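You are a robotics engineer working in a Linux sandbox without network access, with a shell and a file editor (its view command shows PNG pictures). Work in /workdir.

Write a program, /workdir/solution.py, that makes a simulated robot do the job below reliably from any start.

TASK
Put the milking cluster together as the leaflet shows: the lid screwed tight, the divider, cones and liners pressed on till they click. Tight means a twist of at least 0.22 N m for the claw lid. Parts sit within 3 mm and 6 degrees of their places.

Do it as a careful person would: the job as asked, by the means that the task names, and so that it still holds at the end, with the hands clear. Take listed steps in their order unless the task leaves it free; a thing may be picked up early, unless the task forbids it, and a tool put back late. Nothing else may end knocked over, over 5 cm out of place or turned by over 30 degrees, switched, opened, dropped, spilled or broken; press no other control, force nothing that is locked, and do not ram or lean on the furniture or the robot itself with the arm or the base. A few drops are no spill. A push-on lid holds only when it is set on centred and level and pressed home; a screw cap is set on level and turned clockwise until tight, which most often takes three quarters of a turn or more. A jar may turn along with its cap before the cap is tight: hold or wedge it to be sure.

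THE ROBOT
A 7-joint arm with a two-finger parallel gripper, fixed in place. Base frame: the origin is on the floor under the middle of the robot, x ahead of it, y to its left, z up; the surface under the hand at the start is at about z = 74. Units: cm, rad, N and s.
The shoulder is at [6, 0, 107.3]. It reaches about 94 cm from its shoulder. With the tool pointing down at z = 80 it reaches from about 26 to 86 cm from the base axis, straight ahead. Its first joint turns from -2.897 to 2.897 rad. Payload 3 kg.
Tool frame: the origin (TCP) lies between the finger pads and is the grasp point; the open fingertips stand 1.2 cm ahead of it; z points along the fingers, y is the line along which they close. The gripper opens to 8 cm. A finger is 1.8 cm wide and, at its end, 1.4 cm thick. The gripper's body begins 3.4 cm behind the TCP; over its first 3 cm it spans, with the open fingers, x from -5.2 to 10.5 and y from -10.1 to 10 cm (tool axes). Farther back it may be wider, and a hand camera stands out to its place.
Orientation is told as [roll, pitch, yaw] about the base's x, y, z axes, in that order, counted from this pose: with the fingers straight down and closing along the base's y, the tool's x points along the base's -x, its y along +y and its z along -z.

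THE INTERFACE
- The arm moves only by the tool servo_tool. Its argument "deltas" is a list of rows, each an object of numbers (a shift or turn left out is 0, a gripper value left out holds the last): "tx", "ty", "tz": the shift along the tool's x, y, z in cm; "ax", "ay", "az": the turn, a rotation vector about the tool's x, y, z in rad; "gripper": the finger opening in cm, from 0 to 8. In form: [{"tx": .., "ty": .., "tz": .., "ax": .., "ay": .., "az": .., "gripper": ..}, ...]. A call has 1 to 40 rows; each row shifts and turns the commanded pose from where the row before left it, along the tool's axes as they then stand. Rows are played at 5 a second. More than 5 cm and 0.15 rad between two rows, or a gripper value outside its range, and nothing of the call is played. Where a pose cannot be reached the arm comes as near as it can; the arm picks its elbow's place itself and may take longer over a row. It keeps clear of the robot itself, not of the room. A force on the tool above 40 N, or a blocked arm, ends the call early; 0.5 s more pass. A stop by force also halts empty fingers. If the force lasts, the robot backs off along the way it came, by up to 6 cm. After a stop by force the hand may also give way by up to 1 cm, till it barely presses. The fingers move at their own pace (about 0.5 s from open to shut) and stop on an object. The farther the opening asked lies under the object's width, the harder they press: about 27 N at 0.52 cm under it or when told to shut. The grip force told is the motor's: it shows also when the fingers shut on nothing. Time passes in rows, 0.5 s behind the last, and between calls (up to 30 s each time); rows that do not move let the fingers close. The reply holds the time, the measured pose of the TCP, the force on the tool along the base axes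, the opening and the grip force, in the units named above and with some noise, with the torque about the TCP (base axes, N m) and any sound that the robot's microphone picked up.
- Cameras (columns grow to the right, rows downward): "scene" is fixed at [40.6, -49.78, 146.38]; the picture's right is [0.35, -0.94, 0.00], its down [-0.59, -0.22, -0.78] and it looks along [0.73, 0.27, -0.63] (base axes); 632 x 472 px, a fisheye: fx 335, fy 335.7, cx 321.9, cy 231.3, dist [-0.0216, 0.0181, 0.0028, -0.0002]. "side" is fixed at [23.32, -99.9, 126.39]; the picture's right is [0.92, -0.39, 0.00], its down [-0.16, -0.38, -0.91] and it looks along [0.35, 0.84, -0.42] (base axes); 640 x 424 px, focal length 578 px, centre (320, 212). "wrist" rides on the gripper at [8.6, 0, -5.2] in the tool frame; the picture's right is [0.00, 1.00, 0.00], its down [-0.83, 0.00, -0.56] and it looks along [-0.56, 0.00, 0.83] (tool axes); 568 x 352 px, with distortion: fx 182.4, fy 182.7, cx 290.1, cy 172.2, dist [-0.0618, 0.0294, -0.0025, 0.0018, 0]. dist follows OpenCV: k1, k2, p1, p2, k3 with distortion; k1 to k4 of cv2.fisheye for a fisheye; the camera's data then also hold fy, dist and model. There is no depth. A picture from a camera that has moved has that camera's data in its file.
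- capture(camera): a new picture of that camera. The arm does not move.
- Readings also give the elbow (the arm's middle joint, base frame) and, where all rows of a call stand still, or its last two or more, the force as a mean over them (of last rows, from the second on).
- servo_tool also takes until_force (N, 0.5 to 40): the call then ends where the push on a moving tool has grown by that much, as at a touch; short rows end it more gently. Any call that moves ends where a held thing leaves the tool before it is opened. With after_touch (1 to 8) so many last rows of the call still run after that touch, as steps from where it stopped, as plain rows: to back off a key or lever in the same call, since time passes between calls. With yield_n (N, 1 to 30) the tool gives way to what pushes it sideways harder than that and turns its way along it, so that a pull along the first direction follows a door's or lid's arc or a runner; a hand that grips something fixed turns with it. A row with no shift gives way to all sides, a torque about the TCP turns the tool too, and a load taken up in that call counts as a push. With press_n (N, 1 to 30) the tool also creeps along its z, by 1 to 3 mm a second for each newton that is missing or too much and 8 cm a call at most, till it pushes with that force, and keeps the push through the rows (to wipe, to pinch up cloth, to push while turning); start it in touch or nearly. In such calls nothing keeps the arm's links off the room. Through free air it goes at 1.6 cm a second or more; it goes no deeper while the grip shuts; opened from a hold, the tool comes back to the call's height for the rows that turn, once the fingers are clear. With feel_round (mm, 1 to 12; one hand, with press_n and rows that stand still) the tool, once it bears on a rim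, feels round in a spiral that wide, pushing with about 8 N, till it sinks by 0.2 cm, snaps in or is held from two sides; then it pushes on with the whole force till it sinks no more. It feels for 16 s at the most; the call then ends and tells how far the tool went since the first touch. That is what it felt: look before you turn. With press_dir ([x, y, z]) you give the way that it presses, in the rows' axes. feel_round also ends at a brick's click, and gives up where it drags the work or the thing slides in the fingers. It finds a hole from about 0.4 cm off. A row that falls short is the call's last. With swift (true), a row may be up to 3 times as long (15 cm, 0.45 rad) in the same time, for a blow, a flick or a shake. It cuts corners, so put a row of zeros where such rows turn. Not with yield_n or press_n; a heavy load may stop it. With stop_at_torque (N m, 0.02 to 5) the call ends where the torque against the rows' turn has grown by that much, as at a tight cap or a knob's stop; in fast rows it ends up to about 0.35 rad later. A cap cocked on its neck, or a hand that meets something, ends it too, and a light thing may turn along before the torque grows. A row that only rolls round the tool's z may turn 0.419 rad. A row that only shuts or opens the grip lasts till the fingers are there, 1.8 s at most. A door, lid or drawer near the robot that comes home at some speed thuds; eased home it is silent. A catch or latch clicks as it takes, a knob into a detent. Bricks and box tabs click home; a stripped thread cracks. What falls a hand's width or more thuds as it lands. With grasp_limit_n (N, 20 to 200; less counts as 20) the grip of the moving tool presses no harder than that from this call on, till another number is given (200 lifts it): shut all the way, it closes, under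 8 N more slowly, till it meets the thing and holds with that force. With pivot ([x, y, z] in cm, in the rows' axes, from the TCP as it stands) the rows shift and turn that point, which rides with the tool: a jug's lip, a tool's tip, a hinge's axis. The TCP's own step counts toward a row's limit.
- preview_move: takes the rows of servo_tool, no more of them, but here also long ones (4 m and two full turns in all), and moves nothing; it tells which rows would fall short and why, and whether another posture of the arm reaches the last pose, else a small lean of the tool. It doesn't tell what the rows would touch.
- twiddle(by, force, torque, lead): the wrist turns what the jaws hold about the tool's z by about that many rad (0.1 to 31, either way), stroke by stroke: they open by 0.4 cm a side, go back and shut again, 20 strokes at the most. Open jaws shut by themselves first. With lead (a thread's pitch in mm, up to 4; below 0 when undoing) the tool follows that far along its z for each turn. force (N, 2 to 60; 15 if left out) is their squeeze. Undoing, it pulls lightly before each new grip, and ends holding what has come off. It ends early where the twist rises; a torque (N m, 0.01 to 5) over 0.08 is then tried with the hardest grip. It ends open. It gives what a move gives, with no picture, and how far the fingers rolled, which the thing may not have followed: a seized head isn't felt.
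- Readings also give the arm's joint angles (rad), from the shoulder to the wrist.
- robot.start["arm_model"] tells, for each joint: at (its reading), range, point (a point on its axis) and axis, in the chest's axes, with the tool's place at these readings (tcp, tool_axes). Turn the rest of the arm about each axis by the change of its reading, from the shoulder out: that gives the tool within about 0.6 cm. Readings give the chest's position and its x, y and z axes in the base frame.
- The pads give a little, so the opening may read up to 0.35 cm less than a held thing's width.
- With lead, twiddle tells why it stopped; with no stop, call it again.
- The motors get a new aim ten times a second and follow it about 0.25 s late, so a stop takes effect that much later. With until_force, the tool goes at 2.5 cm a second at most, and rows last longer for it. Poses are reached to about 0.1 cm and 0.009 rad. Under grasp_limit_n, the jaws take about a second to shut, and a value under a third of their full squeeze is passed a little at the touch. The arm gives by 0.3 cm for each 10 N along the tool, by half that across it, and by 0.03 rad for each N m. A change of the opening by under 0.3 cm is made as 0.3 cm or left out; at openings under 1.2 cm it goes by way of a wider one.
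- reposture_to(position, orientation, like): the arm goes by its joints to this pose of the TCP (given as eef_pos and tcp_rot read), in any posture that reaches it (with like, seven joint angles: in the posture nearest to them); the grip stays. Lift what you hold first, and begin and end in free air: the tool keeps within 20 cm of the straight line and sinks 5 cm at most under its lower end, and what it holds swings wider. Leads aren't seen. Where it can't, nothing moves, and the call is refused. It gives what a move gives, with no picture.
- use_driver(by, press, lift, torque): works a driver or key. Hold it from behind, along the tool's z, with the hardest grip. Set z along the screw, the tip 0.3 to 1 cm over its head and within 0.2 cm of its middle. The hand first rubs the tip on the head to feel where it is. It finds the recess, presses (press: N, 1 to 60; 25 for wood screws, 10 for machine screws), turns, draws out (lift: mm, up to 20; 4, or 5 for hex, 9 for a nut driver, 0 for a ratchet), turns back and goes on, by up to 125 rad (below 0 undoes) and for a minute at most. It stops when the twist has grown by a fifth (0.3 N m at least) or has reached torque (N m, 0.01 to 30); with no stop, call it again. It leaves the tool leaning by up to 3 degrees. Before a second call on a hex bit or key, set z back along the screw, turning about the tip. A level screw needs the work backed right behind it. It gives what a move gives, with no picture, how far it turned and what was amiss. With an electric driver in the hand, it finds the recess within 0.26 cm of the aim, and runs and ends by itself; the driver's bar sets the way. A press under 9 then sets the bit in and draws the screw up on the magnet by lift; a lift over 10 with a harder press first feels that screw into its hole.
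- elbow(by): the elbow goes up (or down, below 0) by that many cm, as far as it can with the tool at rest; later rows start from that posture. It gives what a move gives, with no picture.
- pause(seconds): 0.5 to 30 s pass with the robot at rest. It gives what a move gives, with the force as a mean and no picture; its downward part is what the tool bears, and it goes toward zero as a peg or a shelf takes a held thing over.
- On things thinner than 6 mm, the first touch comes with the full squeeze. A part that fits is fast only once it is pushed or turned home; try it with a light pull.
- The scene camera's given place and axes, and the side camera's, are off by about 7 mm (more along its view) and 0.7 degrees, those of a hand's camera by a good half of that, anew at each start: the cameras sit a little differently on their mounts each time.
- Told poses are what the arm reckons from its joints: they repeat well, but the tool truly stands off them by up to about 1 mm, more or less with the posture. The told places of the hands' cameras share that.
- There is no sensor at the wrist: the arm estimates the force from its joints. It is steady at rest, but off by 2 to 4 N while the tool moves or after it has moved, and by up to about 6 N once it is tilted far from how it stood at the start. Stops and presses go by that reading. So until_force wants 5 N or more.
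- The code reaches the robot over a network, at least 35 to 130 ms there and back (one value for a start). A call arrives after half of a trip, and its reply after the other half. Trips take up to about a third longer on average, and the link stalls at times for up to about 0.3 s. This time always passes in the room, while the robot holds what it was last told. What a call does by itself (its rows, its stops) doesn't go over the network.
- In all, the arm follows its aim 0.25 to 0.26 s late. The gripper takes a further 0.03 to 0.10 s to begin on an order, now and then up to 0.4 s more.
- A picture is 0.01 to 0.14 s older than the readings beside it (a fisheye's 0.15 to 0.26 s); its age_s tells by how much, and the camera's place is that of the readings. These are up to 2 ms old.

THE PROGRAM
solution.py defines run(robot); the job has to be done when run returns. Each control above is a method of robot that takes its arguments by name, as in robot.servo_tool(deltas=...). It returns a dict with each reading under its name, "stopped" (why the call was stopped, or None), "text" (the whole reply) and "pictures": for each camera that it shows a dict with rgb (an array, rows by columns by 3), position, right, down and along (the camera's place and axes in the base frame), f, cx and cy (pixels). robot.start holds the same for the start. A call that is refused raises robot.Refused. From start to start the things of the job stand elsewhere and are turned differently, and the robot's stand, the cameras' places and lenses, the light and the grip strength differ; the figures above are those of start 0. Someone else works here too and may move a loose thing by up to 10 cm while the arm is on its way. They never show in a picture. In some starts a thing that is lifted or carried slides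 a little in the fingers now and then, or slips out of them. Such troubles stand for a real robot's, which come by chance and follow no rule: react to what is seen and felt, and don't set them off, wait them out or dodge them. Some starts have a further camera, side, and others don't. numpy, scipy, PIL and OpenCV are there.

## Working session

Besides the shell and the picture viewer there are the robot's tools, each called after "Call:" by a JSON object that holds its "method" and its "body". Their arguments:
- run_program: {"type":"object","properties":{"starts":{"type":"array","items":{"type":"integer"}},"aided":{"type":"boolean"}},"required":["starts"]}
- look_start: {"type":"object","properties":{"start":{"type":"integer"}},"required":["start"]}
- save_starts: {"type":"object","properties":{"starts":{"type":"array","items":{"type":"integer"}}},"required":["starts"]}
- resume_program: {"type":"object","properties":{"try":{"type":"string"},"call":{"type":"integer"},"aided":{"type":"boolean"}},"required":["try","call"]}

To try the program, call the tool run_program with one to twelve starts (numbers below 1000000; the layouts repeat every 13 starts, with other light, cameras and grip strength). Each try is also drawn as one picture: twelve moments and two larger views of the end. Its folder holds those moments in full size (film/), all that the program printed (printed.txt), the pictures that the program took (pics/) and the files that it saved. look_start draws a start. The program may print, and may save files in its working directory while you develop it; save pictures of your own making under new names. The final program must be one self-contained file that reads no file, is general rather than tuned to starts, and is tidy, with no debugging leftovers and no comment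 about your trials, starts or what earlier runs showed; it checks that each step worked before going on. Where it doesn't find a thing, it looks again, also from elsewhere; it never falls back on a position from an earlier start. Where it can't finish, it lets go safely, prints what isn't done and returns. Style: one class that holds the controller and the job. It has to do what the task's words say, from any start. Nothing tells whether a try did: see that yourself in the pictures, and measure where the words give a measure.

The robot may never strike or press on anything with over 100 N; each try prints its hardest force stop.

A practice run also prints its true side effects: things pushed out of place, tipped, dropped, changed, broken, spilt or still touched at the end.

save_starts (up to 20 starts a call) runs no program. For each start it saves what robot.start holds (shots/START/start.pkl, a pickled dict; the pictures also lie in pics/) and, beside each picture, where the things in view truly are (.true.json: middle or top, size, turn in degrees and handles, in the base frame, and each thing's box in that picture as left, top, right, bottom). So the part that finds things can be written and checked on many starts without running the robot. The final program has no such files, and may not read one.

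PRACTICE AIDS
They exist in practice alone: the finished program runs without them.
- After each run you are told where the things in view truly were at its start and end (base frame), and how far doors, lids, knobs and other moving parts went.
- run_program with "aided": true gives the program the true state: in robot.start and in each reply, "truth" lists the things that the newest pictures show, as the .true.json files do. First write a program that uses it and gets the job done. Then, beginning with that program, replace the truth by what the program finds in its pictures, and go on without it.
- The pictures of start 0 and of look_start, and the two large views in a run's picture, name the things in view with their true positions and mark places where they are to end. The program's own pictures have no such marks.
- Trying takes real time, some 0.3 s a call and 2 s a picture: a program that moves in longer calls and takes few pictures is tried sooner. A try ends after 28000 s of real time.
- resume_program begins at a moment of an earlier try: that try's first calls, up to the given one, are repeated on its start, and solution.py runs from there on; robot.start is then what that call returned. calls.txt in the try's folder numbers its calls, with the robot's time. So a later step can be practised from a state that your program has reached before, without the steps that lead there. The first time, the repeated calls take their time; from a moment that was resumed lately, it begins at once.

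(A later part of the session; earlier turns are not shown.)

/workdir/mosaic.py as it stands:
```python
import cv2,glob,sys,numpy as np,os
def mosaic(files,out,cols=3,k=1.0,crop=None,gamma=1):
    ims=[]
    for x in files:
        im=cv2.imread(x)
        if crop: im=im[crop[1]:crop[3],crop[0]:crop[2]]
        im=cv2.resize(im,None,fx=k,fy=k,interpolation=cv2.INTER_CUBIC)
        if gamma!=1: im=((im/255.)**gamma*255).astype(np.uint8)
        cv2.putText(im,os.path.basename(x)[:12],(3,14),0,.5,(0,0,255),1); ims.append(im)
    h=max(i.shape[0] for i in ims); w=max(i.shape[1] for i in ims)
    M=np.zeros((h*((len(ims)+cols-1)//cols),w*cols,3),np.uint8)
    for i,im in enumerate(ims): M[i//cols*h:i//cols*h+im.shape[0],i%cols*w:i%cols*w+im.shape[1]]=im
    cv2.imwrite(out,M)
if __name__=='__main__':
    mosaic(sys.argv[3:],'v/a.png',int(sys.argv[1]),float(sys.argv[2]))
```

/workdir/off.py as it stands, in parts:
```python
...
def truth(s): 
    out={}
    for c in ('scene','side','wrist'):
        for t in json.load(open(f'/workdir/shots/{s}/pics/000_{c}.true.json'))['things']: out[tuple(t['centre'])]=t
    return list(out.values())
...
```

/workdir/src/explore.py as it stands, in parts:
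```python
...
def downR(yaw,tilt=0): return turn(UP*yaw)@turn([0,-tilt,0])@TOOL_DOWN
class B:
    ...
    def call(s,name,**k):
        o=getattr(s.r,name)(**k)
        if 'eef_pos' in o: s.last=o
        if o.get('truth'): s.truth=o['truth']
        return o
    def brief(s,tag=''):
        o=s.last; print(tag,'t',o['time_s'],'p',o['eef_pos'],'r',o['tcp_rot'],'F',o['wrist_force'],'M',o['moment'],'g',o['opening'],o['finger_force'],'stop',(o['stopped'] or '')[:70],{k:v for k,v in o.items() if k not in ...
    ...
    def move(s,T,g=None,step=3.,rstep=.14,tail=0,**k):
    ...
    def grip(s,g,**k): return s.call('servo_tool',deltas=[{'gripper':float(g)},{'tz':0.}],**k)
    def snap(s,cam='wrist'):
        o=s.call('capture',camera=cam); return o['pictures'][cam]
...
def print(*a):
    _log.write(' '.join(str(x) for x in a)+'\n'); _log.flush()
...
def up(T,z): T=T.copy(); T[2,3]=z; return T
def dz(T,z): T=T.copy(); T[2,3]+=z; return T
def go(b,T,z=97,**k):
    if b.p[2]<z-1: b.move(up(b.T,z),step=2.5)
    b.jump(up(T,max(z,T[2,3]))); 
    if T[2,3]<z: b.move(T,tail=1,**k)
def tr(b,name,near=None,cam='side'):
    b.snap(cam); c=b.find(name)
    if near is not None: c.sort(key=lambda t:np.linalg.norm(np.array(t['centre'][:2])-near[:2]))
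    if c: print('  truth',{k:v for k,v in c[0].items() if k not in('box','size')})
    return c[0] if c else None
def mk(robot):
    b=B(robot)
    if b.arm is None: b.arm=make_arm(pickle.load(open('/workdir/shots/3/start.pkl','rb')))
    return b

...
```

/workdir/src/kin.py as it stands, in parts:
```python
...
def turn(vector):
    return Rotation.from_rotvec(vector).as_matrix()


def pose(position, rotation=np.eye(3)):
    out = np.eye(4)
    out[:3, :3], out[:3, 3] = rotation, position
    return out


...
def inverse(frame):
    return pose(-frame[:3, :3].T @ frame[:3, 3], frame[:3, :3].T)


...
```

View /workdir/v/a.png

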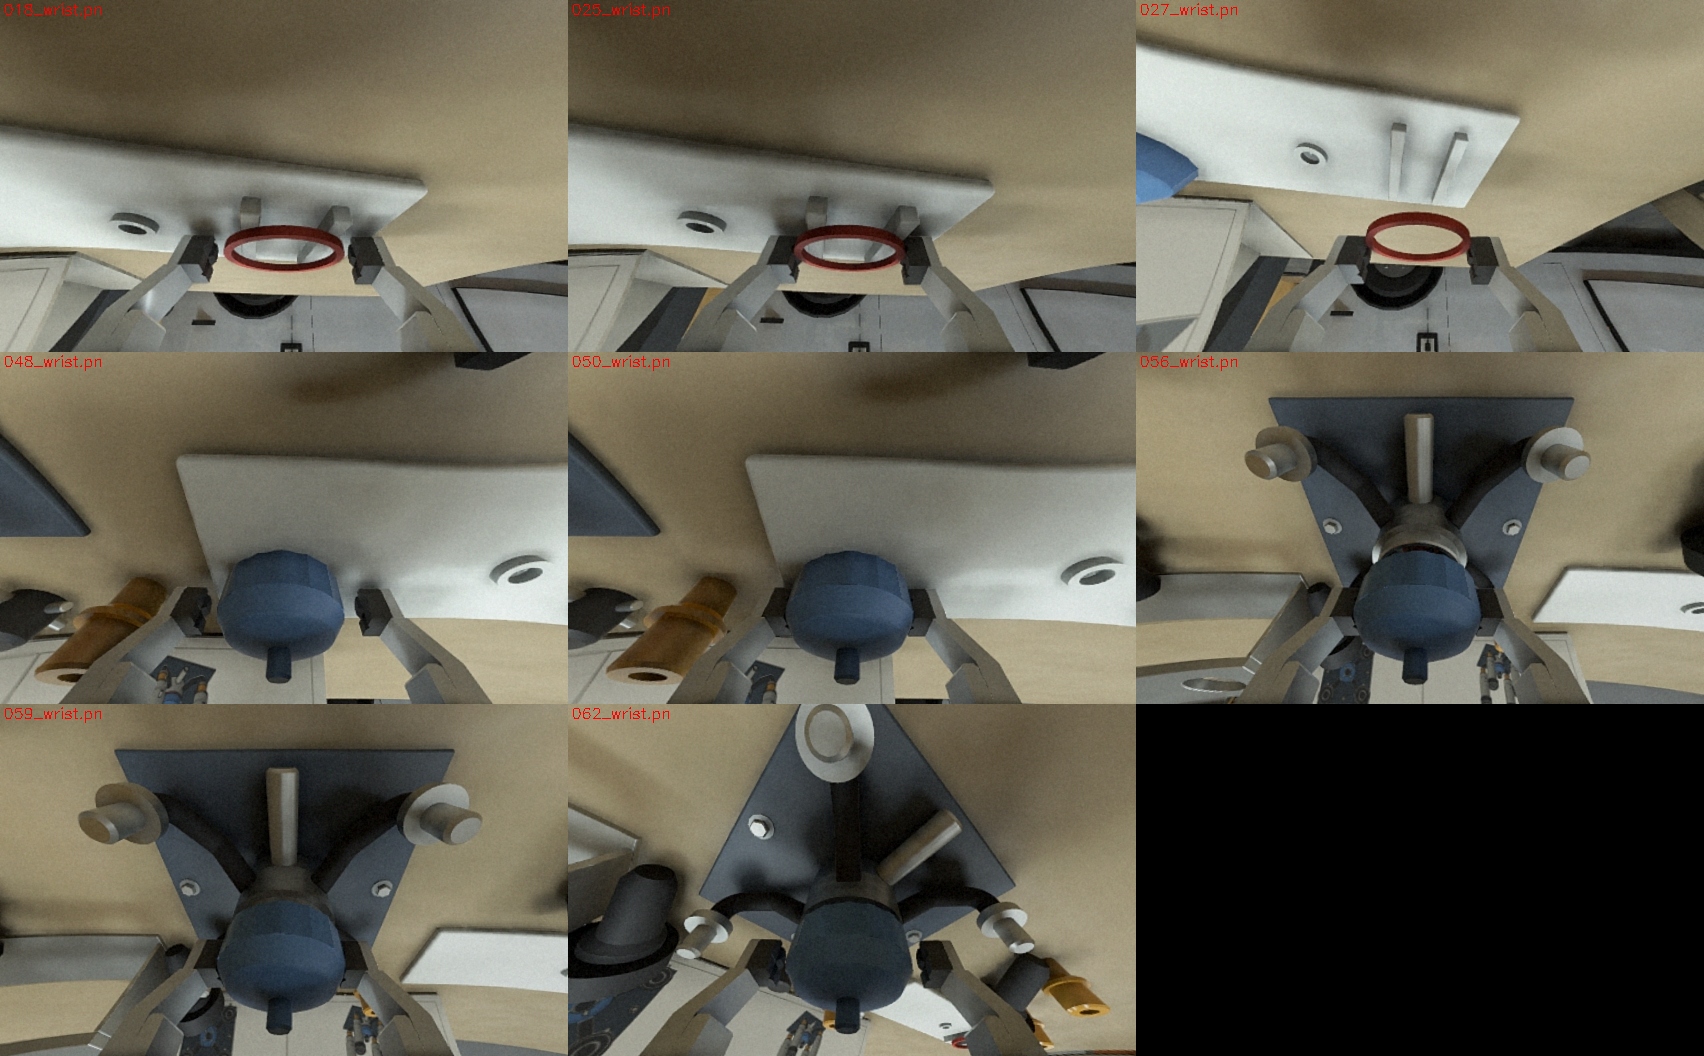

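```bash
cd /workdir; cat runs/006_start3/calls.txt | cut -c1-60 | sed -n 10,22p
cat > e.py <<'E'
def run(robot):
    b=mk(robot); C=np.array([67.1,2.05,74])
    R=downR(.15,.25); S=np.array([77.7,39.3,75.8])
    T=pose(S-R[:,2]*.3,R); b.grip(7.2); b.move(T,tail=1); b.brief('at seal')
    for g in (5.3,4.9,4.5): b.grip(g); b.brief('g%s'%g); tr(b,'seal',cam='wrist')
    b.move(dz(T,5),step=1); b.brief('lift'); tr(b,'seal',cam='wrist')
    b.call('pause',seconds=5); tr(b,'seal',cam='wrist')
    T=pose(C+[0,0,6.5]-R[:,2]*.3,R); go(b,T,z=90); b.move(T,tail=1); b.brief('over'); tr(b,'seal',cam='wrist')
    b.move(dz(T,-2.0),step=.3,until_force=6); b.brief('down'); tr(b,'seal',cam='wrist')
    b.grip(7); b.brief('open'); tr(b,'seal',cam='wrist'); b.move(dz(b.T,4)); tr(b,'seal',cam='wrist')
E
cat src/kin.py src/explore.py e.py > solution.py
```

```text
10 18.4 s servo_tool
11 21.4 s reposture_to
12 23.9 s servo_tool
13 24.8 s servo_tool
14 24.9 s capture
15 26.1 s servo_tool
16 26.1 s capture
17 27.6 s servo_tool
18 27.6 s capture
19 29.3 s servo_tool
20 29.3 s capture
21 30.5 s servo_tool
22 30.5 s capture
```

Call:
{"method": "resume_program", "body": {"try": "006_start3", "call": 14, "aided": true}}

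```text
start 3: the program ran to its end; ended at 47 s after 23 calls; force stops 1, the hardest at 40 N; side effects: none; picture: runs/007_start3/film.png
truly, at the start (base frame, cm): valve ball middle [53.3, 46.2, 75.0], turned -71.0 degrees; claw seal middle [77.7, 39.3, 75.8], turned -92.0 degrees; teat cup shell middle [75.5, -49.7, 79.9], turned 105.0 degrees; teat cup shell middle [54.3, -11.0, 79.9], turned 165.0 degrees; teat cup shell middle [54.3, -26.1, 79.9], turned 85.0 degrees; teat cup shell middle [62.6, -44.2, 79.9], turned -3.0 degrees; claw lid middle [79.1, 20.1, 76.8], turned 15.0 degrees; air divider middle [81.4, 4.2, 75.1], turned 51.0 degrees; amber sight cone middle [60.5, 25.0, 76.1], turned -52.0 degrees; teat cup liner middle [64.7, 23.7, 76.1], turned 153.0 degrees; amber sight cone middle [54.9, 53.5, 76.1], turned 117.0 degrees; teat cup liner middle [79.4, -8.7, 76.1], turned -153.0 degrees; amber sight cone middle [80.4, 11.4, 76.1], turned 79.0 degrees; teat cup liner middle [70.2, -24.6, 76.3], turned -19.0 degrees; amber sight cone middle [67.3, 34.5, 76.1], turned -91.0 degrees; teat cup liner middle [66.8, -34.9, 76.1], turned -169.0 degrees
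truly, at the end (base frame, cm): valve ball middle [67.1, 2.0, 77.2], turned -112.0 degrees; claw seal middle [78.1, 39.5, 75.8], turned -89.0 degrees; teat cup shell middle [75.5, -49.7, 79.9], turned 105.0 degrees; teat cup shell middle [54.3, -11.0, 79.9], turned 165.0 degrees; teat cup shell middle [54.3, -26.1, 79.9], turned 85.0 degrees; teat cup shell middle [62.6, -44.2, 79.9], turned -3.0 degrees; claw lid middle [81.6, 20.6, 76.8], turned 20.0 degrees; air divider middle [81.4, 4.2, 75.1], turned 51.0 degrees; amber sight cone middle [60.5, 25.0, 76.1], turned -52.0 degrees; teat cup liner middle [64.7, 23.7, 76.1], turned 153.0 degrees; amber sight cone middle [54.9, 53.5, 76.1], turned 117.0 degrees; teat cup liner middle [79.4, -8.7, 76.1], turned -153.0 degrees; amber sight cone middle [80.4, 11.4, 76.1], turned 79.0 degrees; teat cup liner middle [70.2, -24.6, 76.3], turned -19.0 degrees; amber sight cone middle [67.3, 34.5, 76.1], turned -91.0 degrees; teat cup liner middle [66.8, -34.9, 76.1], turned -169.0 degrees
```

```bash
cd /workdir; cut -c1-300 runs/007_start3/log.txt; python3 -c "
from mosaic import *
import glob
f=sorted(glob.glob('runs/007_start3/pics/*wrist.png'))
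print(f)
mosaic(f[-9:],'v/a.png',3,1,None,0.9)
"
```

```text
at seal t 26.8 p [77.63, 39.31, 76.19] r [-0.002, -0.26, 0.15] F [-0.9, 0.2, 3.0] M [0.23, 0.02, 0.09] g 7.22 0.0 stop  {}
g5.3 t 28.7 p [77.61, 39.32, 76.18] r [0.0, -0.253, 0.15] F [0.1, -0.4, 1.4] M [0.31, 0.1, 0.1] g 5.21 2.2 stop  {'mean force': [0.01, 0.14, 2.43]}
  truth {'name': 'claw seal', 'centre': [77.7, 39.2, 75.8], 'yaw': -93.0, 'tilt': 0, 'foot_top_z': [75.6, 76.0]}
g4.9 t 29.7 p [77.61, 39.32, 76.19] r [0.0, -0.253, 0.15] F [0.0, 0.4, 1.1] M [0.26, 0.08, 0.04] g 4.8 4.2 stop  {'mean force': [0.16, 0.54, 0.98]}
  truth {'name': 'claw seal', 'centre': [77.7, 39.3, 75.8], 'yaw': -93.0, 'tilt': 0, 'foot_top_z': [75.6, 76.0]}
g4.5 t 30.9 p [77.62, 39.32, 76.18] r [0.0, -0.253, 0.141] F [-0.1, 0.8, 3.0] M [0.22, 0.07, -0.12] g 4.74 16.0 stop  {'mean force': [-0.22, 0.49, 2.54]}
  truth {'name': 'claw seal', 'centre': [77.7, 39.3, 75.8], 'yaw': -93.0, 'tilt': 0, 'foot_top_z': [75.6, 76.0]}
lift t 32.6 p [77.7, 39.24, 81.07] r [-0.005, -0.257, 0.164] F [-0.5, 0.2, 2.0] M [0.03, -0.01, 0.07] g 4.0 0.6 stop  {}
  truth {'name': 'claw seal', 'centre': [77.8, 38.9, 78.7], 'yaw': -86.0, 'tilt': 29, 'foot_top_z': [76.7, 80.7]}
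  truth {'name': 'claw seal', 'centre': [78.1, 39.5, 75.8], 'yaw': -89.0, 'tilt': 0, 'foot_top_z': [75.6, 76.0]}
over t 44.0 p [66.99, 2.08, 80.92] r [-0.002, -0.255, 0.153] F [2.3, 0.1, 3.4] M [0.16, 0.1, -0.02] g 4.46 0.1 stop  {'stops so far': '1, the hardest at 40 N'}
  truth {'name': 'claw seal', 'centre': [78.1, 39.5, 75.8], 'yaw': -89.0, 'tilt': 0, 'foot_top_z': [75.6, 76.0]}
down t 45.1 p [66.95, 2.08, 80.92] r [-0.002, -0.252, 0.154] F [-1.0, -0.8, 3.6] M [0.17, 0.19, 0.05] g 4.46 0.0 stop stopped in row 2: the force on the tool changed by as much as was aske {'stops so far': '1, the hardest at 40 N', 'stopped in row 2': "the force on the tool changed by as much as was
  truth {'name': 'claw seal', 'centre': [78.1, 39.5, 75.8], 'yaw': -89.0, 'tilt': 0, 'foot_top_z': [75.6, 76.0]}
open t 46.4 p [66.97, 2.08, 80.92] r [-0.002, -0.253, 0.154] F [1.1, -0.4, 1.7] M [0.1, 0.15, 0.03] g 6.97 0.0 stop  {'mean force': [1.0, -0.49, 1.84], 'stops so far': '1, the hardest at 40 N'}
  truth {'name': 'claw seal', 'centre': [78.1, 39.5, 75.8], 'yaw': -89.0, 'tilt': 0, 'foot_top_z': [75.6, 76.0]}
  truth {'name': 'claw seal', 'centre': [78.1, 39.5, 75.8], 'yaw': -89.0, 'tilt': 0, 'foot_top_z': [75.6, 76.0]}
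['runs/007_start3/pics/019_wrist.png', 'runs/007_start3/pics/023_wrist.png', 'runs/007_start3/pics/026_wrist.png', 'runs/007_start3/pics/028_wrist.png', 'runs/007_start3/pics/030_wrist.png', 'runs/007_start3/pics/033_wrist.png', 'runs/007_start3/pics/039_wrist.png', 'runs/007_start3/pics/041_wrist.png', 'runs/007_start3/pics/043_wrist.png', 'runs/007_start3/pics/045_wrist.png']
```

View /workdir/v/a.png

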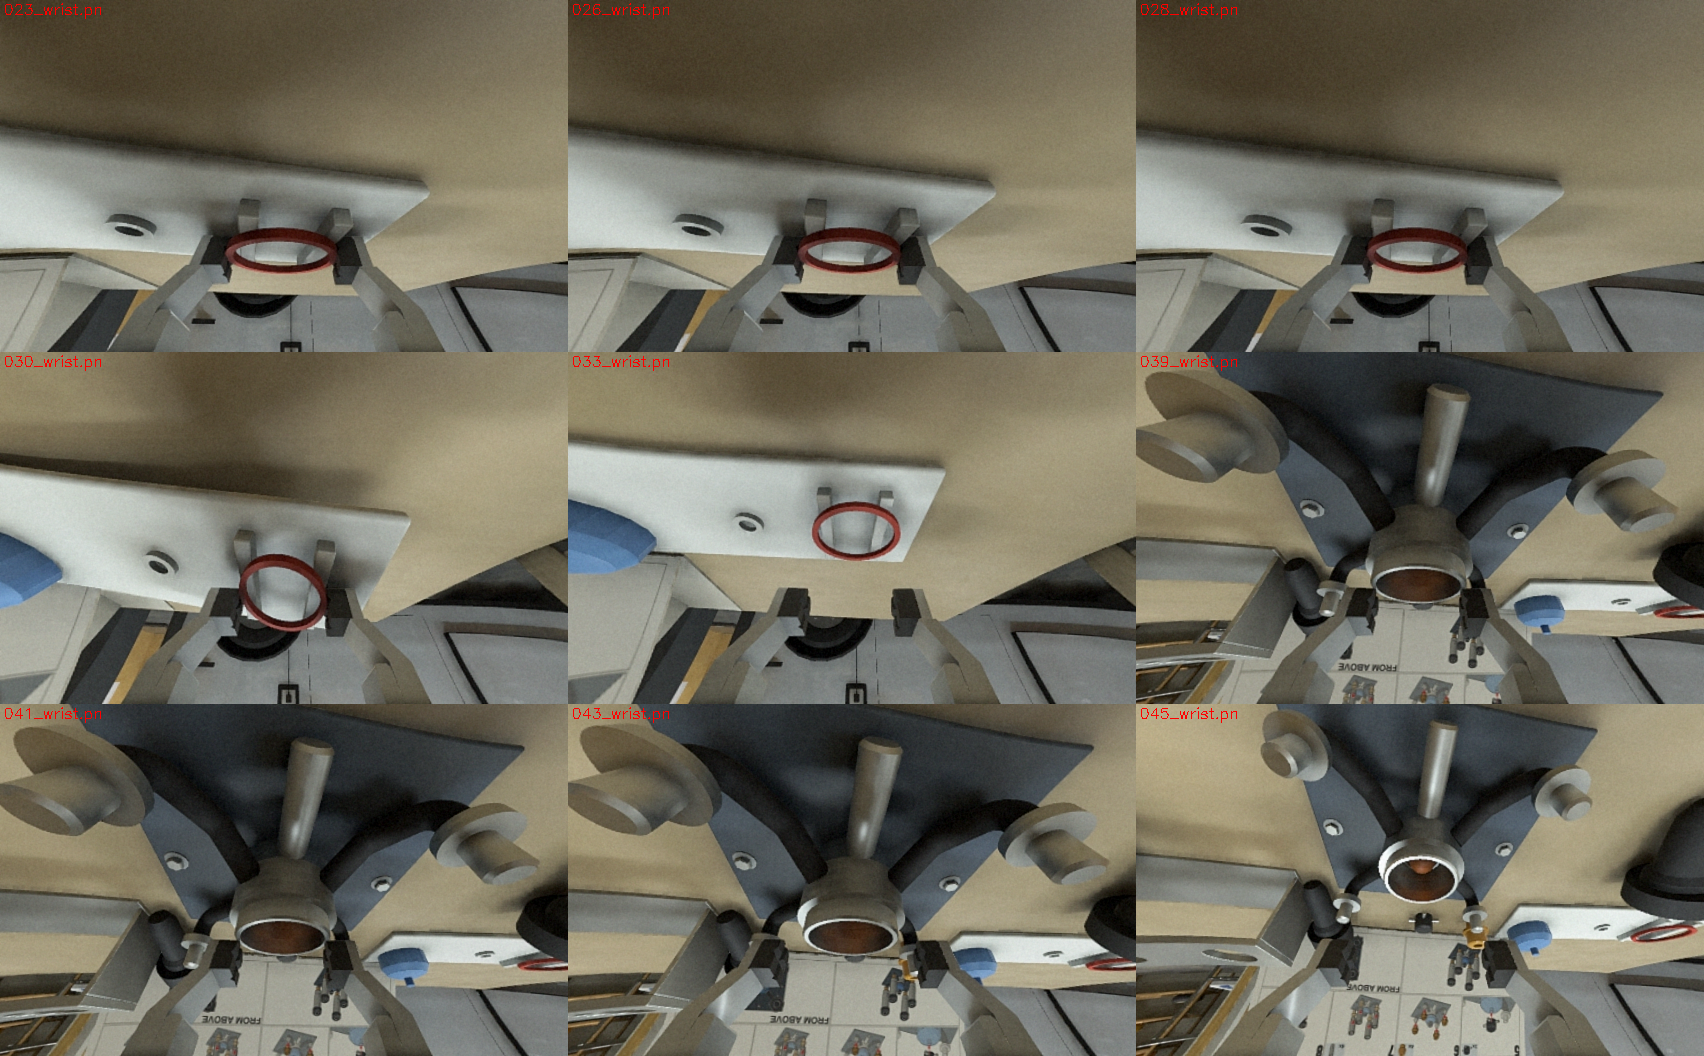

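```bash
cd /workdir
python3 - <<'E'
exec(open('off.py').read())
for s in range(13):
    t=[t for t in truth(s) if 'seal' in t['name']]
    print(s,[(x['centre'],round(np.hypot(x['centre'][0]-6,x['centre'][1]),1),x['tilt']) for x in t])
E
cat > e.py <<'E'
def run(robot):
    b=mk(robot); C=np.array([67.1,2.05,74])
    b.move(dz(b.T,6)); b.grip(2)
    R=downR(np.pi/2); S=np.array([77.7,39.3,75.8])
    T=pose(S+[-2.7,0,.7],R); go(b,T,z=83); b.move(T,tail=1); b.brief('at seal'); b.snap()
    b.grip(0); b.brief('grip'); tr(b,'seal',cam='wrist')
    b.move(dz(T,5),step=1); b.brief('lift'); tr(b,'seal',cam='wrist')
    b.call('pause',seconds=5); tr(b,'seal',cam='wrist')
    H=inverse(T)@pose(S)
    P=pose(C+[0.0,0,5.5],turn([0,.17,0]))
    T=P@inverse(H); go(b,dz(T,2),z=90); b.move(dz(T,2),tail=1); b.brief('over'); tr(b,'seal',cam='wrist')
    b.move(T,step=.3,until_force=6); b.brief('down'); tr(b,'seal',cam='wrist')
    b.grip(1.5); b.brief('open'); tr(b,'seal',cam='wrist'); b.move(dz(b.T,4)); tr(b,'seal',cam='wrist')
E
cat src/kin.py src/explore.py e.py > solution.py
```

```text
0 [([77.7, 34.6, 75.8], np.float64(79.6), 0)]
1 [([78.0, 30.0, 75.8], np.float64(78.0), 0)]
2 [([78.0, 40.0, 75.8], np.float64(82.4), 0)]
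3 [([77.7, 39.3, 75.8], np.float64(81.8), 0)]
4 [([78.7, 40.1, 75.8], np.float64(83.0), 0)]
5 [([76.8, 31.2, 75.8], np.float64(77.4), 0)]
6 [([78.0, 45.0, 75.8], np.float64(84.9), 0)]
7 [([78.0, 40.0, 75.8], np.float64(82.4), 0)]
8 [([78.0, 50.0, 75.8], np.float64(87.7), 0)]
9 [([78.0, 45.0, 75.8], np.float64(84.9), 0)]
10 [([77.7, 45.3, 75.8], np.float64(84.8), 0)]
11 [([73.7, 30.0, 75.8], np.float64(74.0), 0)]
12 [([68.2, 44.6, 75.8], np.float64(76.5), 0)]
```

Call:
{"method": "resume_program", "body": {"try": "006_start3", "call": 14, "aided": true}}

```text
start 3: the program ran to its end; ended at 51 s after 23 calls; force stops 0; side effects: none; picture: runs/008_start3/film.png
truly, at the start (base frame, cm): valve ball middle [53.3, 46.2, 75.0], turned -71.0 degrees; claw seal middle [77.7, 39.3, 75.8], turned -92.0 degrees; teat cup shell middle [75.5, -49.7, 79.9], turned 105.0 degrees; teat cup shell middle [54.3, -11.0, 79.9], turned 165.0 degrees; teat cup shell middle [54.3, -26.1, 79.9], turned 85.0 degrees; teat cup shell middle [62.6, -44.2, 79.9], turned -3.0 degrees; claw lid middle [79.1, 20.1, 76.8], turned 15.0 degrees; air divider middle [81.4, 4.2, 75.1], turned 51.0 degrees; amber sight cone middle [60.5, 25.0, 76.1], turned -52.0 degrees; teat cup liner middle [64.7, 23.7, 76.1], turned 153.0 degrees; amber sight cone middle [54.9, 53.5, 76.1], turned 117.0 degrees; teat cup liner middle [79.4, -8.7, 76.1], turned -153.0 degrees; amber sight cone middle [80.4, 11.4, 76.1], turned 79.0 degrees; teat cup liner middle [70.2, -24.6, 76.3], turned -19.0 degrees; amber sight cone middle [67.3, 34.5, 76.1], turned -91.0 degrees; teat cup liner middle [66.8, -34.9, 76.1], turned -169.0 degrees
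truly, at the end (base frame, cm): valve ball middle [67.1, 2.0, 77.2], turned -112.0 degrees; claw seal middle [65.0, 3.1, 82.3], turned -36.0 degrees; teat cup shell middle [54.3, -11.0, 79.9], turned 165.0 degrees; teat cup shell middle [54.3, -26.1, 79.9], turned 85.0 degrees; teat cup shell middle [62.6, -44.2, 79.9], turned -3.0 degrees; claw lid middle [79.1, 20.1, 76.8], turned 15.0 degrees; air divider middle [81.4, 4.2, 75.1], turned 51.0 degrees; amber sight cone middle [60.5, 25.0, 76.1], turned -52.0 degrees; teat cup liner middle [64.7, 23.7, 76.1], turned 153.0 degrees; amber sight cone middle [54.9, 53.5, 76.1], turned 117.0 degrees; teat cup liner middle [79.4, -8.7, 76.1], turned -153.0 degrees; amber sight cone middle [80.4, 11.4, 76.1], turned 79.0 degrees; teat cup liner middle [70.2, -24.6, 76.3], turned -19.0 degrees; amber sight cone middle [67.3, 34.5, 76.1], turned -91.0 degrees; teat cup liner middle [66.8, -34.9, 76.1], turned -169.0 degrees; leaflet middle [95.4, 2.0, 87.3], turned -90.0 degrees
```

```bash
cd /workdir; cat > last.py <<'E'
import sys,glob,os
from mosaic import *
r=sorted(glob.glob('runs/*'))[-1]
for l in open(r+'/log.txt'): print(l.rstrip()[:int(os.environ.get('W',230))])
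f=sorted(glob.glob(r+'/pics/*'+os.environ.get('CAM','wrist')+'.png'))
idx=[int(a) for a in sys.argv[1:]]
print(r,len(f))
mosaic([f[i] for i in idx] if idx else f[-6:],'v/a.png',3,1,None,0.9)
E
python3 last.py -7 -6 -5 -3 -2 -1
```

```text
at seal t 32.4 p [75.04, 39.3, 76.56] r [-0.002, 0.002, 1.565] F [-0.4, 0.2, 1.2] M [0.23, -0.09, 0.19] g 1.95 0.0 stop  {}
grip t 33.6 p [75.05, 39.3, 76.57] r [-0.002, 0.002, 1.574] F [0.0, -0.3, 1.5] M [0.37, -0.03, 0.16] g 0.37 31.0 stop  {'mean force': [-0.06, -0.19, 1.5]}
  truth {'name': 'claw seal', 'centre': [77.8, 39.3, 75.8], 'yaw': -93.0, 'tilt': 0, 'foot_top_z': [75.6, 76.0]}
lift t 35.2 p [74.96, 39.26, 81.5] r [-0.003, 0.0, 1.566] F [0.6, 0.5, -0.2] M [0.1, 0.11, 0.13] g 0.37 31.2 stop  {}
  truth {'name': 'claw seal', 'centre': [77.7, 39.2, 80.7], 'yaw': -93.0, 'tilt': 1, 'foot_top_z': [80.5, 80.9]}
  truth {'name': 'claw seal', 'centre': [77.7, 39.2, 80.7], 'yaw': -93.0, 'tilt': 1, 'foot_top_z': [80.5, 81.0]}
over t 47.1 p [64.55, 2.05, 82.67] r [0.169, 0.003, 1.566] F [1.2, 0.6, 2.7] M [0.07, -0.12, 0.14] g 0.37 31.0 stop  {}
  truth {'name': 'claw seal', 'centre': [67.1, 2.0, 81.5], 'yaw': -93.0, 'tilt': 10, 'foot_top_z': [80.7, 82.2]}
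down t 49.1 p [64.56, 1.99, 80.76] r [0.169, 0.004, 1.574] F [0.7, -0.1, 3.2] M [0.07, -0.06, -0.06] g 0.37 31.2 stop  {}
  truth {'name': 'claw seal', 'centre': [67.1, 2.0, 79.5], 'yaw': -92.0, 'tilt': 10, 'foot_top_z': [78.8, 80.2]}
open t 50.3 p [64.58, 1.97, 80.65] r [0.169, 0.004, 1.572] F [1.6, -0.4, 0.8] M [0.09, 0.02, 0.0] g 1.49 1.0 stop  {'mean force': [1.3, -0.31, 1.43]}
  truth {'name': 'claw seal', 'centre': [67.7, 1.2, 79.9], 'yaw': -53.0, 'tilt': 34, 'foot_top_z': [77.7, 82.1]}
  truth {'name': 'claw seal', 'centre': [65.0, 3.1, 82.3], 'yaw': -36.0, 'tilt': 71, 'foot_top_z': [78.6, 85.9]}
runs/008_start3 9
```

View /workdir/v/a.png

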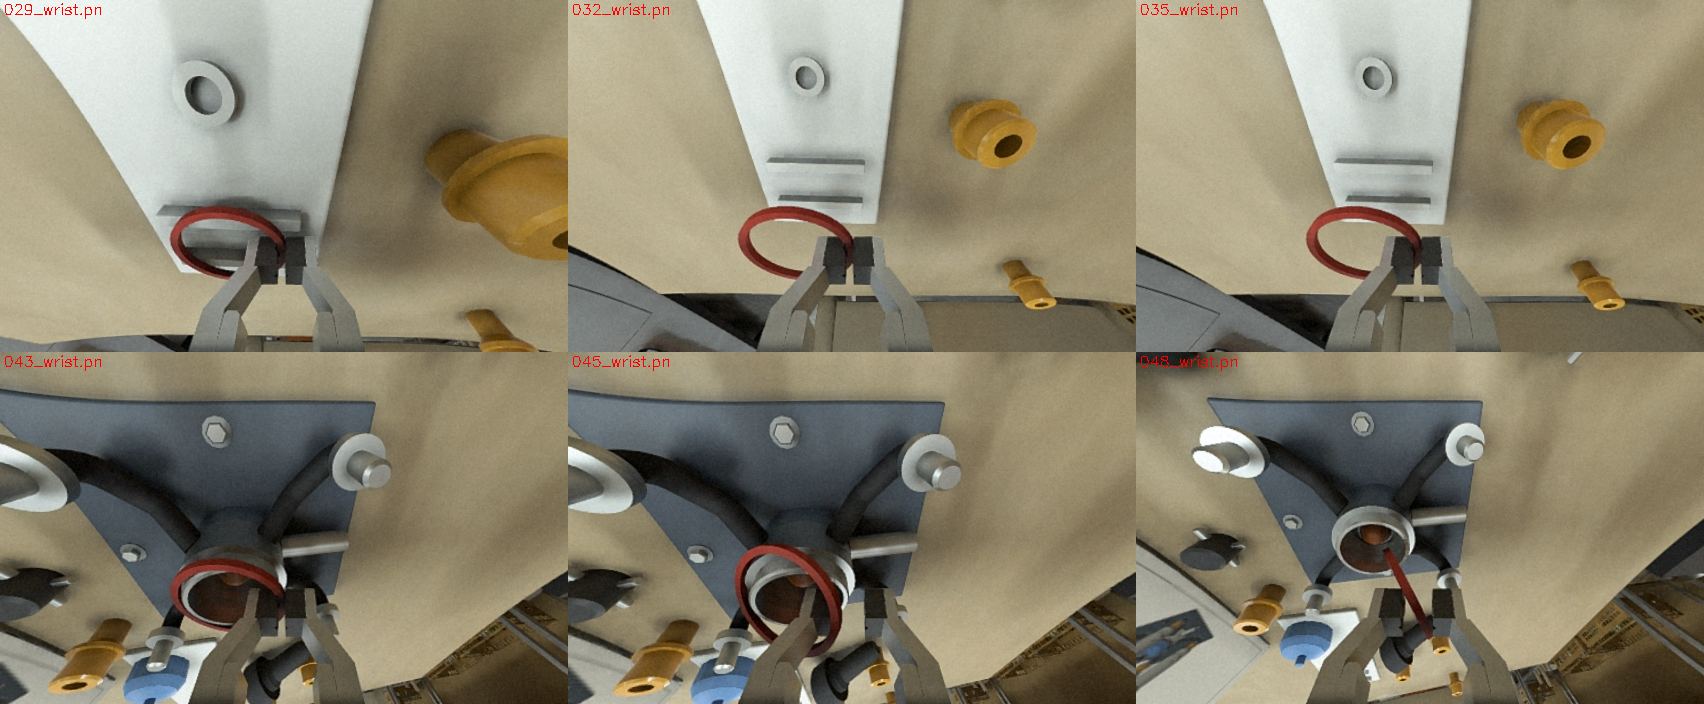

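```bash
cd /workdir; tail -12 runs/008_start3/calls.txt | cut -c1-60
cat > e.py <<'E'
def run(robot):
    b=mk(robot); C=np.array([67.03,2.02,74])
    R=downR(np.pi/2)
    T=pose(C+[-2.7,0,8],R); b.move(T,tail=1); b.move(T,tail=1); b.brief('over'); tr(b,'seal',cam='wrist')
    for z in (7.2,6.9,6.7):
        b.move(up(T,74+z),step=.3,tail=2); b.brief('down'); tr(b,'seal',cam='wrist')
    b.grip(1.3); b.brief('open'); tr(b,'seal',cam='wrist'); b.move(dz(b.T,4)); tr(b,'seal',cam='wrist')
E
cat src/kin.py src/explore.py e.py > solution.py
```

```text
26 40.9 s capture
27 42.2 s servo_tool
28 44.8 s reposture_to
29 46.1 s servo_tool
30 47.1 s servo_tool
31 47.1 s capture
32 49.1 s servo_tool
33 49.1 s capture
34 50.3 s servo_tool
35 50.4 s capture
36 51.3 s servo_tool
37 51.4 s capture
```

Call:
{"method": "resume_program", "body": {"try": "008_start3", "call": 31, "aided": true}}

```text
start 3: the program ran to its end; ended at 56 s after 13 calls; force stops 0; side effects: none; picture: runs/009_start3/film.png
truly, at the start (base frame, cm): valve ball middle [53.3, 46.2, 75.0], turned -71.0 degrees; claw seal middle [77.7, 39.3, 75.8], turned -92.0 degrees; teat cup shell middle [75.5, -49.7, 79.9], turned 105.0 degrees; teat cup shell middle [54.3, -11.0, 79.9], turned 165.0 degrees; teat cup shell middle [54.3, -26.1, 79.9], turned 85.0 degrees; teat cup shell middle [62.6, -44.2, 79.9], turned -3.0 degrees; claw lid middle [79.1, 20.1, 76.8], turned 15.0 degrees; air divider middle [81.4, 4.2, 75.1], turned 51.0 degrees; amber sight cone middle [60.5, 25.0, 76.1], turned -52.0 degrees; teat cup liner middle [64.7, 23.7, 76.1], turned 153.0 degrees; amber sight cone middle [54.9, 53.5, 76.1], turned 117.0 degrees; teat cup liner middle [79.4, -8.7, 76.1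], turned -153.0 degrees; amber sight cone middle [80.4, 11.4, 76.1], turned 79.0 degrees; teat cup liner middle [70.2, -24.6, 76.3], turned -19.0 degrees; amber sight cone middle [67.3, 34.5, 76.1], turned -91.0 degrees; teat cup liner middle [66.8, -34.9, 76.1], turned -169.0 degrees
truly, at the end (base frame, cm): valve ball middle [67.1, 2.0, 77.2], turned -112.0 degrees; claw seal middle [67.1, 2.1, 79.5], turned -85.0 degrees; teat cup shell middle [54.3, -11.0, 79.9], turned 165.0 degrees; teat cup shell middle [54.3, -26.1, 79.9], turned 85.0 degrees; teat cup shell middle [62.6, -44.2, 79.9], turned -3.0 degrees; claw lid middle [79.1, 20.1, 76.8], turned 15.0 degrees; air divider middle [81.4, 4.2, 75.1], turned 51.0 degrees; amber sight cone middle [60.5, 25.0, 76.1], turned -52.0 degrees; teat cup liner middle [64.7, 23.7, 76.1], turned 153.0 degrees; amber sight cone middle [54.9, 53.5, 76.1], turned 117.0 degrees; teat cup liner middle [79.4, -8.7, 76.1], turned -153.0 degrees; amber sight cone middle [80.4, 11.4, 76.1], turned 79.0 degrees; teat cup liner middle [70.2, -24.6, 76.3], turned -19.0 degrees; amber sight cone middle [67.3, 34.5, 76.1], turned -91.0 degrees; teat cup liner middle [66.8, -34.9, 76.1], turned -169.0 degrees; leaflet middle [95.4, 2.0, 87.3], turned -90.0 degrees
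```

```bash
cd /workdir; python3 last.py
```

```text
over t 49.2 p [64.37, 2.01, 82.0] r [0.0, 0.0, 1.571] F [0.7, -0.7, 0.0] M [0.12, -0.08, 0.07] g 0.37 30.9 stop  {}
  truth {'name': 'claw seal', 'centre': [67.1, 2.0, 81.2], 'yaw': -92.0, 'tilt': 1, 'foot_top_z': [81.0, 81.5]}
down t 50.9 p [64.26, 1.96, 81.22] r [0.0, 0.0, 1.571] F [1.0, -0.7, 0.0] M [0.22, -0.09, 0.14] g 0.37 30.9 stop  {'mean force': [0.94, -0.7, 0.01]}
  truth {'name': 'claw seal', 'centre': [67.0, 2.0, 80.4], 'yaw': -92.0, 'tilt': 1, 'foot_top_z': [80.2, 80.7]}
down t 52.3 p [64.32, 2.09, 80.82] r [0.0, 0.0, 1.571] F [0.6, -0.1, 0.7] M [0.16, -0.13, 0.11] g 0.37 30.7 stop  {'mean force': [0.6, -0.04, 0.6]}
  truth {'name': 'claw seal', 'centre': [67.1, 2.1, 80.1], 'yaw': -92.0, 'tilt': 1, 'foot_top_z': [79.8, 80.3]}
down t 53.5 p [64.38, 2.0, 80.73] r [0.0, 0.0, 1.571] F [0.8, 0.1, 0.2] M [0.21, -0.07, 0.11] g 0.37 31.4 stop  {'mean force': [0.76, 0.06, 0.2]}
  truth {'name': 'claw seal', 'centre': [67.1, 2.0, 80.0], 'yaw': -92.0, 'tilt': 1, 'foot_top_z': [79.7, 80.2]}
open t 54.7 p [64.38, 2.0, 80.73] r [0.0, 0.0, 1.571] F [0.8, 0.1, 0.3] M [0.21, -0.07, 0.11] g 1.36 0.1 stop  {'mean force': [0.75, 0.12, 0.25]}
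  truth {'name': 'claw seal', 'centre': [67.1, 2.1, 79.5], 'yaw': -85.0, 'tilt': 4, 'foot_top_z': [78.9, 80.0]}
  truth {'name': 'claw seal', 'centre': [67.1, 2.1, 79.5], 'yaw': -85.0, 'tilt': 4, 'foot_top_z': [78.9, 80.0]}
runs/009_start3 7
```

View /workdir/v/a.png

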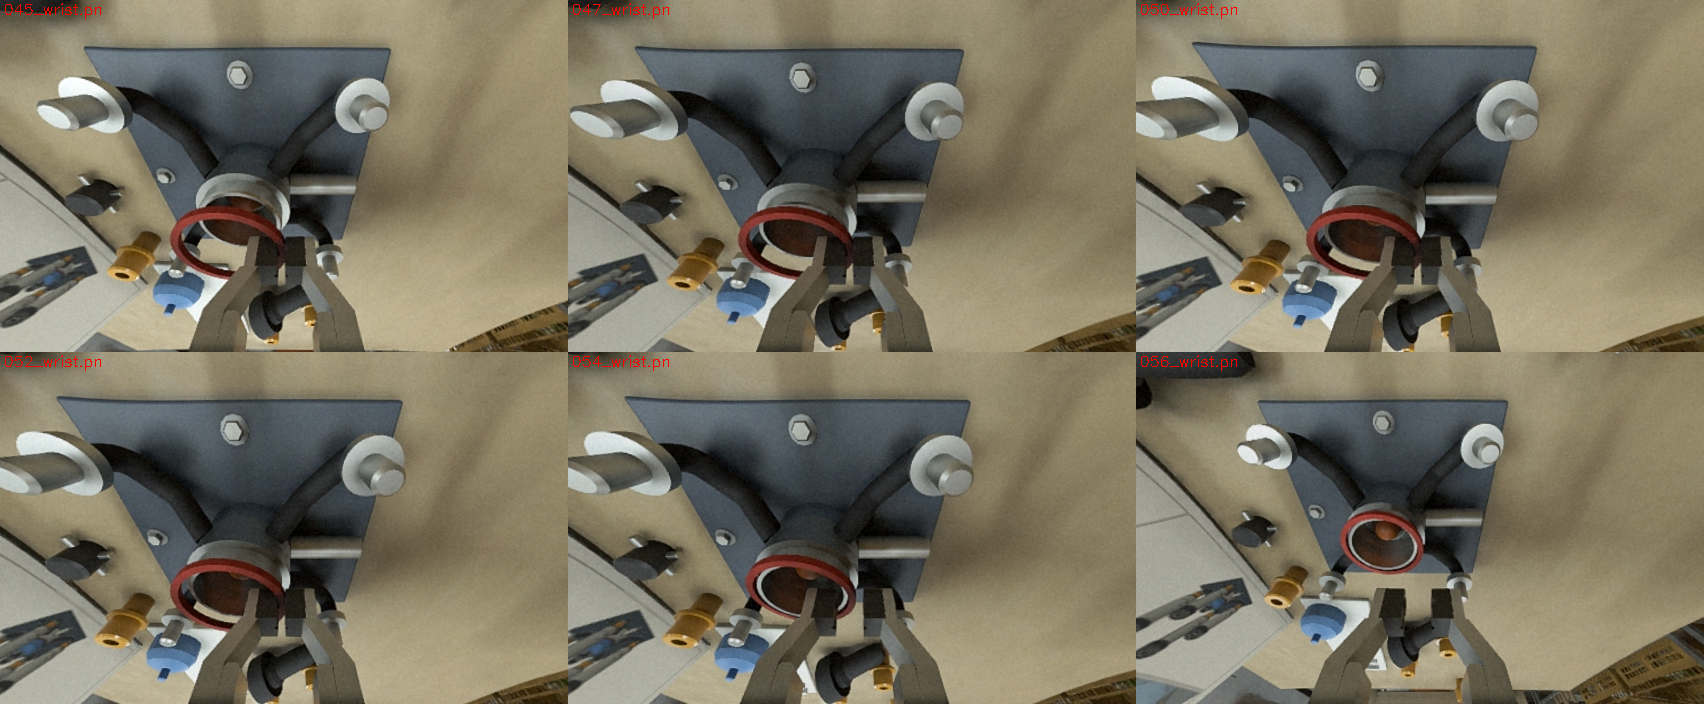

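```bash
cd /workdir; tail -2 runs/009_start3/calls.txt | cut -c1-60
cat > e.py <<'E'
def run(robot):
    b=mk(robot); C=np.array([67.03,2.02,74]); b.grip(6.8)
    for yaw in (np.pi/2,0,np.pi/4):
        R=downR(yaw)
        T=pose(C+[0,0,8],R); b.move(T,tail=1); T=up(T,80.0); b.move(T,tail=1); b.move(T,tail=1); b.brief('over'); tr(b,'seal',cam='wrist')
        b.grip(5.7); b.brief('pinch'); tr(b,'seal',cam='wrist')
        b.grip(6.8); t=tr(b,'seal',cam='wrist')
        b.move(dz(b.T,2))
        if t['centre'][2]<79: break
    b.move(dz(b.T,2)); b.snap()
E
cat src/kin.py src/explore.py e.py > solution.py
```

```text
43 55.8 s servo_tool
44 55.8 s capture
```

Call:
{"method": "resume_program", "body": {"try": "009_start3", "call": 44, "aided": true}}

```text
start 3: the program ran to its end; ended at 79 s after 30 calls; force stops 0; side effects: none; picture: runs/010_start3/film.png
truly, at the start (base frame, cm): valve ball middle [53.3, 46.2, 75.0], turned -71.0 degrees; claw seal middle [77.7, 39.3, 75.8], turned -92.0 degrees; teat cup shell middle [75.5, -49.7, 79.9], turned 105.0 degrees; teat cup shell middle [54.3, -11.0, 79.9], turned 165.0 degrees; teat cup shell middle [54.3, -26.1, 79.9], turned 85.0 degrees; teat cup shell middle [62.6, -44.2, 79.9], turned -3.0 degrees; claw lid middle [79.1, 20.1, 76.8], turned 15.0 degrees; air divider middle [81.4, 4.2, 75.1], turned 51.0 degrees; amber sight cone middle [60.5, 25.0, 76.1], turned -52.0 degrees; teat cup liner middle [64.7, 23.7, 76.1], turned 153.0 degrees; amber sight cone middle [54.9, 53.5, 76.1], turned 117.0 degrees; teat cup liner middle [79.4, -8.7, 76.1], turned -153.0 degrees; amber sight cone middle [80.4, 11.4, 76.1], turned 79.0 degrees; teat cup liner middle [70.2, -24.6, 76.3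], turned -19.0 degrees; amber sight cone middle [67.3, 34.5, 76.1], turned -91.0 degrees; teat cup liner middle [66.8, -34.9, 76.1], turned -169.0 degrees
truly, at the end (base frame, cm): valve ball middle [67.1, 2.0, 77.2], turned -112.0 degrees; claw seal middle [67.0, 2.0, 79.5], turned -87.0 degrees; teat cup shell middle [75.5, -49.7, 79.9], turned 105.0 degrees; teat cup shell middle [54.3, -11.0, 79.9], turned 165.0 degrees; teat cup shell middle [54.3, -26.1, 79.9], turned 85.0 degrees; teat cup shell middle [62.6, -44.2, 79.9], turned -3.0 degrees; claw lid middle [79.1, 20.1, 76.8], turned 15.0 degrees; air divider middle [81.4, 4.2, 75.1], turned 51.0 degrees; amber sight cone middle [60.5, 25.0, 76.1], turned -52.0 degrees; teat cup liner middle [64.7, 23.7, 76.1], turned 153.0 degrees; amber sight cone middle [54.9, 53.5, 76.1], turned 117.0 degrees; teat cup liner middle [79.4, -8.7, 76.1], turned -153.0 degrees; amber sight cone middle [80.4, 11.4, 76.1], turned 79.0 degrees; teat cup liner middle [70.2, -24.6, 76.3], turned -19.0 degrees; amber sight cone middle [67.3, 34.5, 76.1], turned -91.0 degrees; teat cup liner middle [66.8, -34.9, 76.1], turned -169.0 degrees
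```

```bash
cd /workdir; python3 last.py -4 -3 -1
```

```text
over t 60.2 p [67.06, 2.04, 79.97] r [-0.002, 0.0, 1.571] F [0.1, -0.8, 0.2] M [0.27, 0.1, 0.13] g 6.76 0.0 stop  {}
  truth {'name': 'claw seal', 'centre': [67.1, 2.1, 79.5], 'yaw': -85.0, 'tilt': 4, 'foot_top_z': [78.9, 80.0]}
pinch t 61.5 p [67.07, 2.04, 79.97] r [-0.002, 0.0, 1.571] F [0.5, -0.7, 0.3] M [0.27, 0.11, 0.14] g 5.89 6.7 stop  {'mean force': [0.29, -0.69, 0.23]}
  truth {'name': 'claw seal', 'centre': [67.1, 2.1, 79.5], 'yaw': -85.0, 'tilt': 4, 'foot_top_z': [78.9, 80.0]}
  truth {'name': 'claw seal', 'centre': [67.1, 2.1, 79.5], 'yaw': -85.0, 'tilt': 4, 'foot_top_z': [78.9, 80.0]}
over t 68.4 p [67.01, 2.11, 80.03] r [-0.004, 0.0, 0.0] F [-0.3, 0.6, 0.1] M [0.22, 0.01, 0.05] g 6.79 0.0 stop  {}
  truth {'name': 'claw seal', 'centre': [67.1, 2.1, 79.5], 'yaw': -85.0, 'tilt': 4, 'foot_top_z': [78.9, 80.0]}
pinch t 69.4 p [67.0, 2.12, 80.02] r [-0.002, 0.0, 0.0] F [-0.5, 1.2, 0.2] M [0.22, 0.01, 0.04] g 5.86 6.1 stop  {'mean force': [-0.44, 0.93, 0.24]}
  truth {'name': 'claw seal', 'centre': [67.1, 2.0, 79.5], 'yaw': -85.0, 'tilt': 4, 'foot_top_z': [78.9, 80.0]}
  truth {'name': 'claw seal', 'centre': [67.1, 2.0, 79.5], 'yaw': -85.0, 'tilt': 5, 'foot_top_z': [78.9, 80.0]}
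over t 75.3 p [67.09, 2.06, 80.06] r [0.005, -0.003, 0.782] F [1.8, 0.1, 0.9] M [0.1, 0.12, 0.16] g 6.76 0.1 stop  {}
  truth {'name': 'claw seal', 'centre': [67.1, 2.0, 79.5], 'yaw': -85.0, 'tilt': 5, 'foot_top_z': [78.9, 80.0]}
pinch t 76.5 p [67.09, 2.09, 79.96] r [0.005, 0.002, 0.784] F [1.7, 0.8, 0.8] M [0.03, 0.18, 0.25] g 5.89 9.4 stop  {'mean force': [1.62, 0.92, 0.98]}
  truth {'name': 'claw seal', 'centre': [67.0, 2.0, 79.5], 'yaw': -87.0, 'tilt': 5, 'foot_top_z': [78.9, 80.0]}
  truth {'name': 'claw seal', 'centre': [67.0, 2.0, 79.5], 'yaw': -87.0, 'tilt': 5, 'foot_top_z': [78.9, 80.0]}
runs/010_start3 11
```

View /workdir/v/a.png

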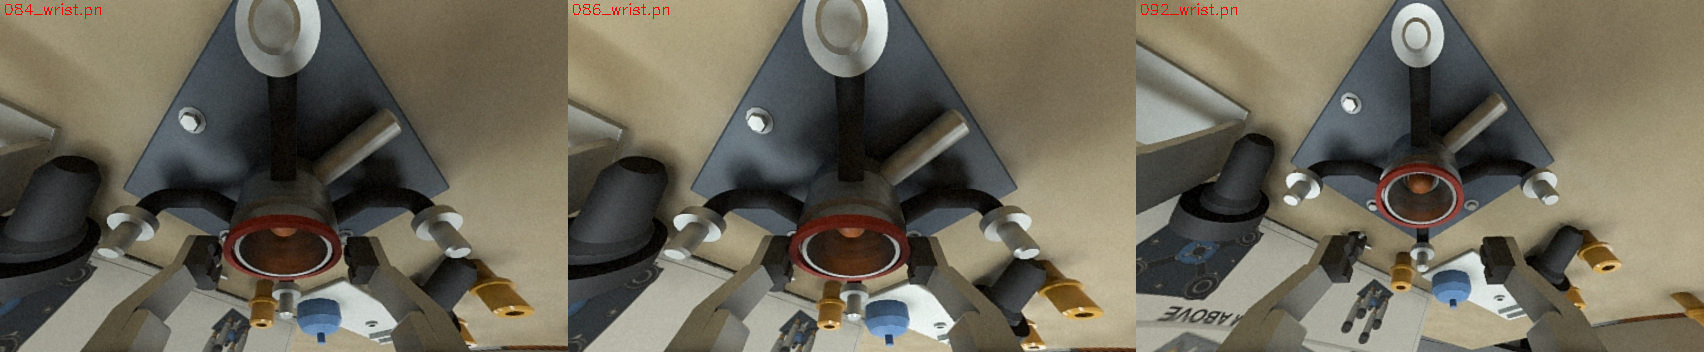

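```bash
cd /workdir; cat > e.py <<'E'
def run(robot):
    b=mk(robot); C=np.array([67.03,2.02,74]); b.grip(5.2)
    for yaw in (np.pi/2,0):
        R=downR(yaw)
        T=pose(C+[0,0,8],R); b.move(T,tail=1); T=up(T,81.1); b.move(T,tail=1); b.brief('over'); tr(b,'seal',cam='wrist')
        for z in (80.8,80.5,80.2,79.9):
            b.move(up(T,z),step=.3,tail=3); b.brief('press'); t=tr(b,'seal',cam='wrist')
            if b.last['wrist_force'][2]>12: break
        b.move(dz(b.T,2))
        if t['centre'][2]<78.8: break
    b.move(dz(b.T,2)); b.snap(); tr(b,'seal',cam='wrist')
E
cat src/kin.py src/explore.py e.py > solution.py
```

```text
(no output)
```

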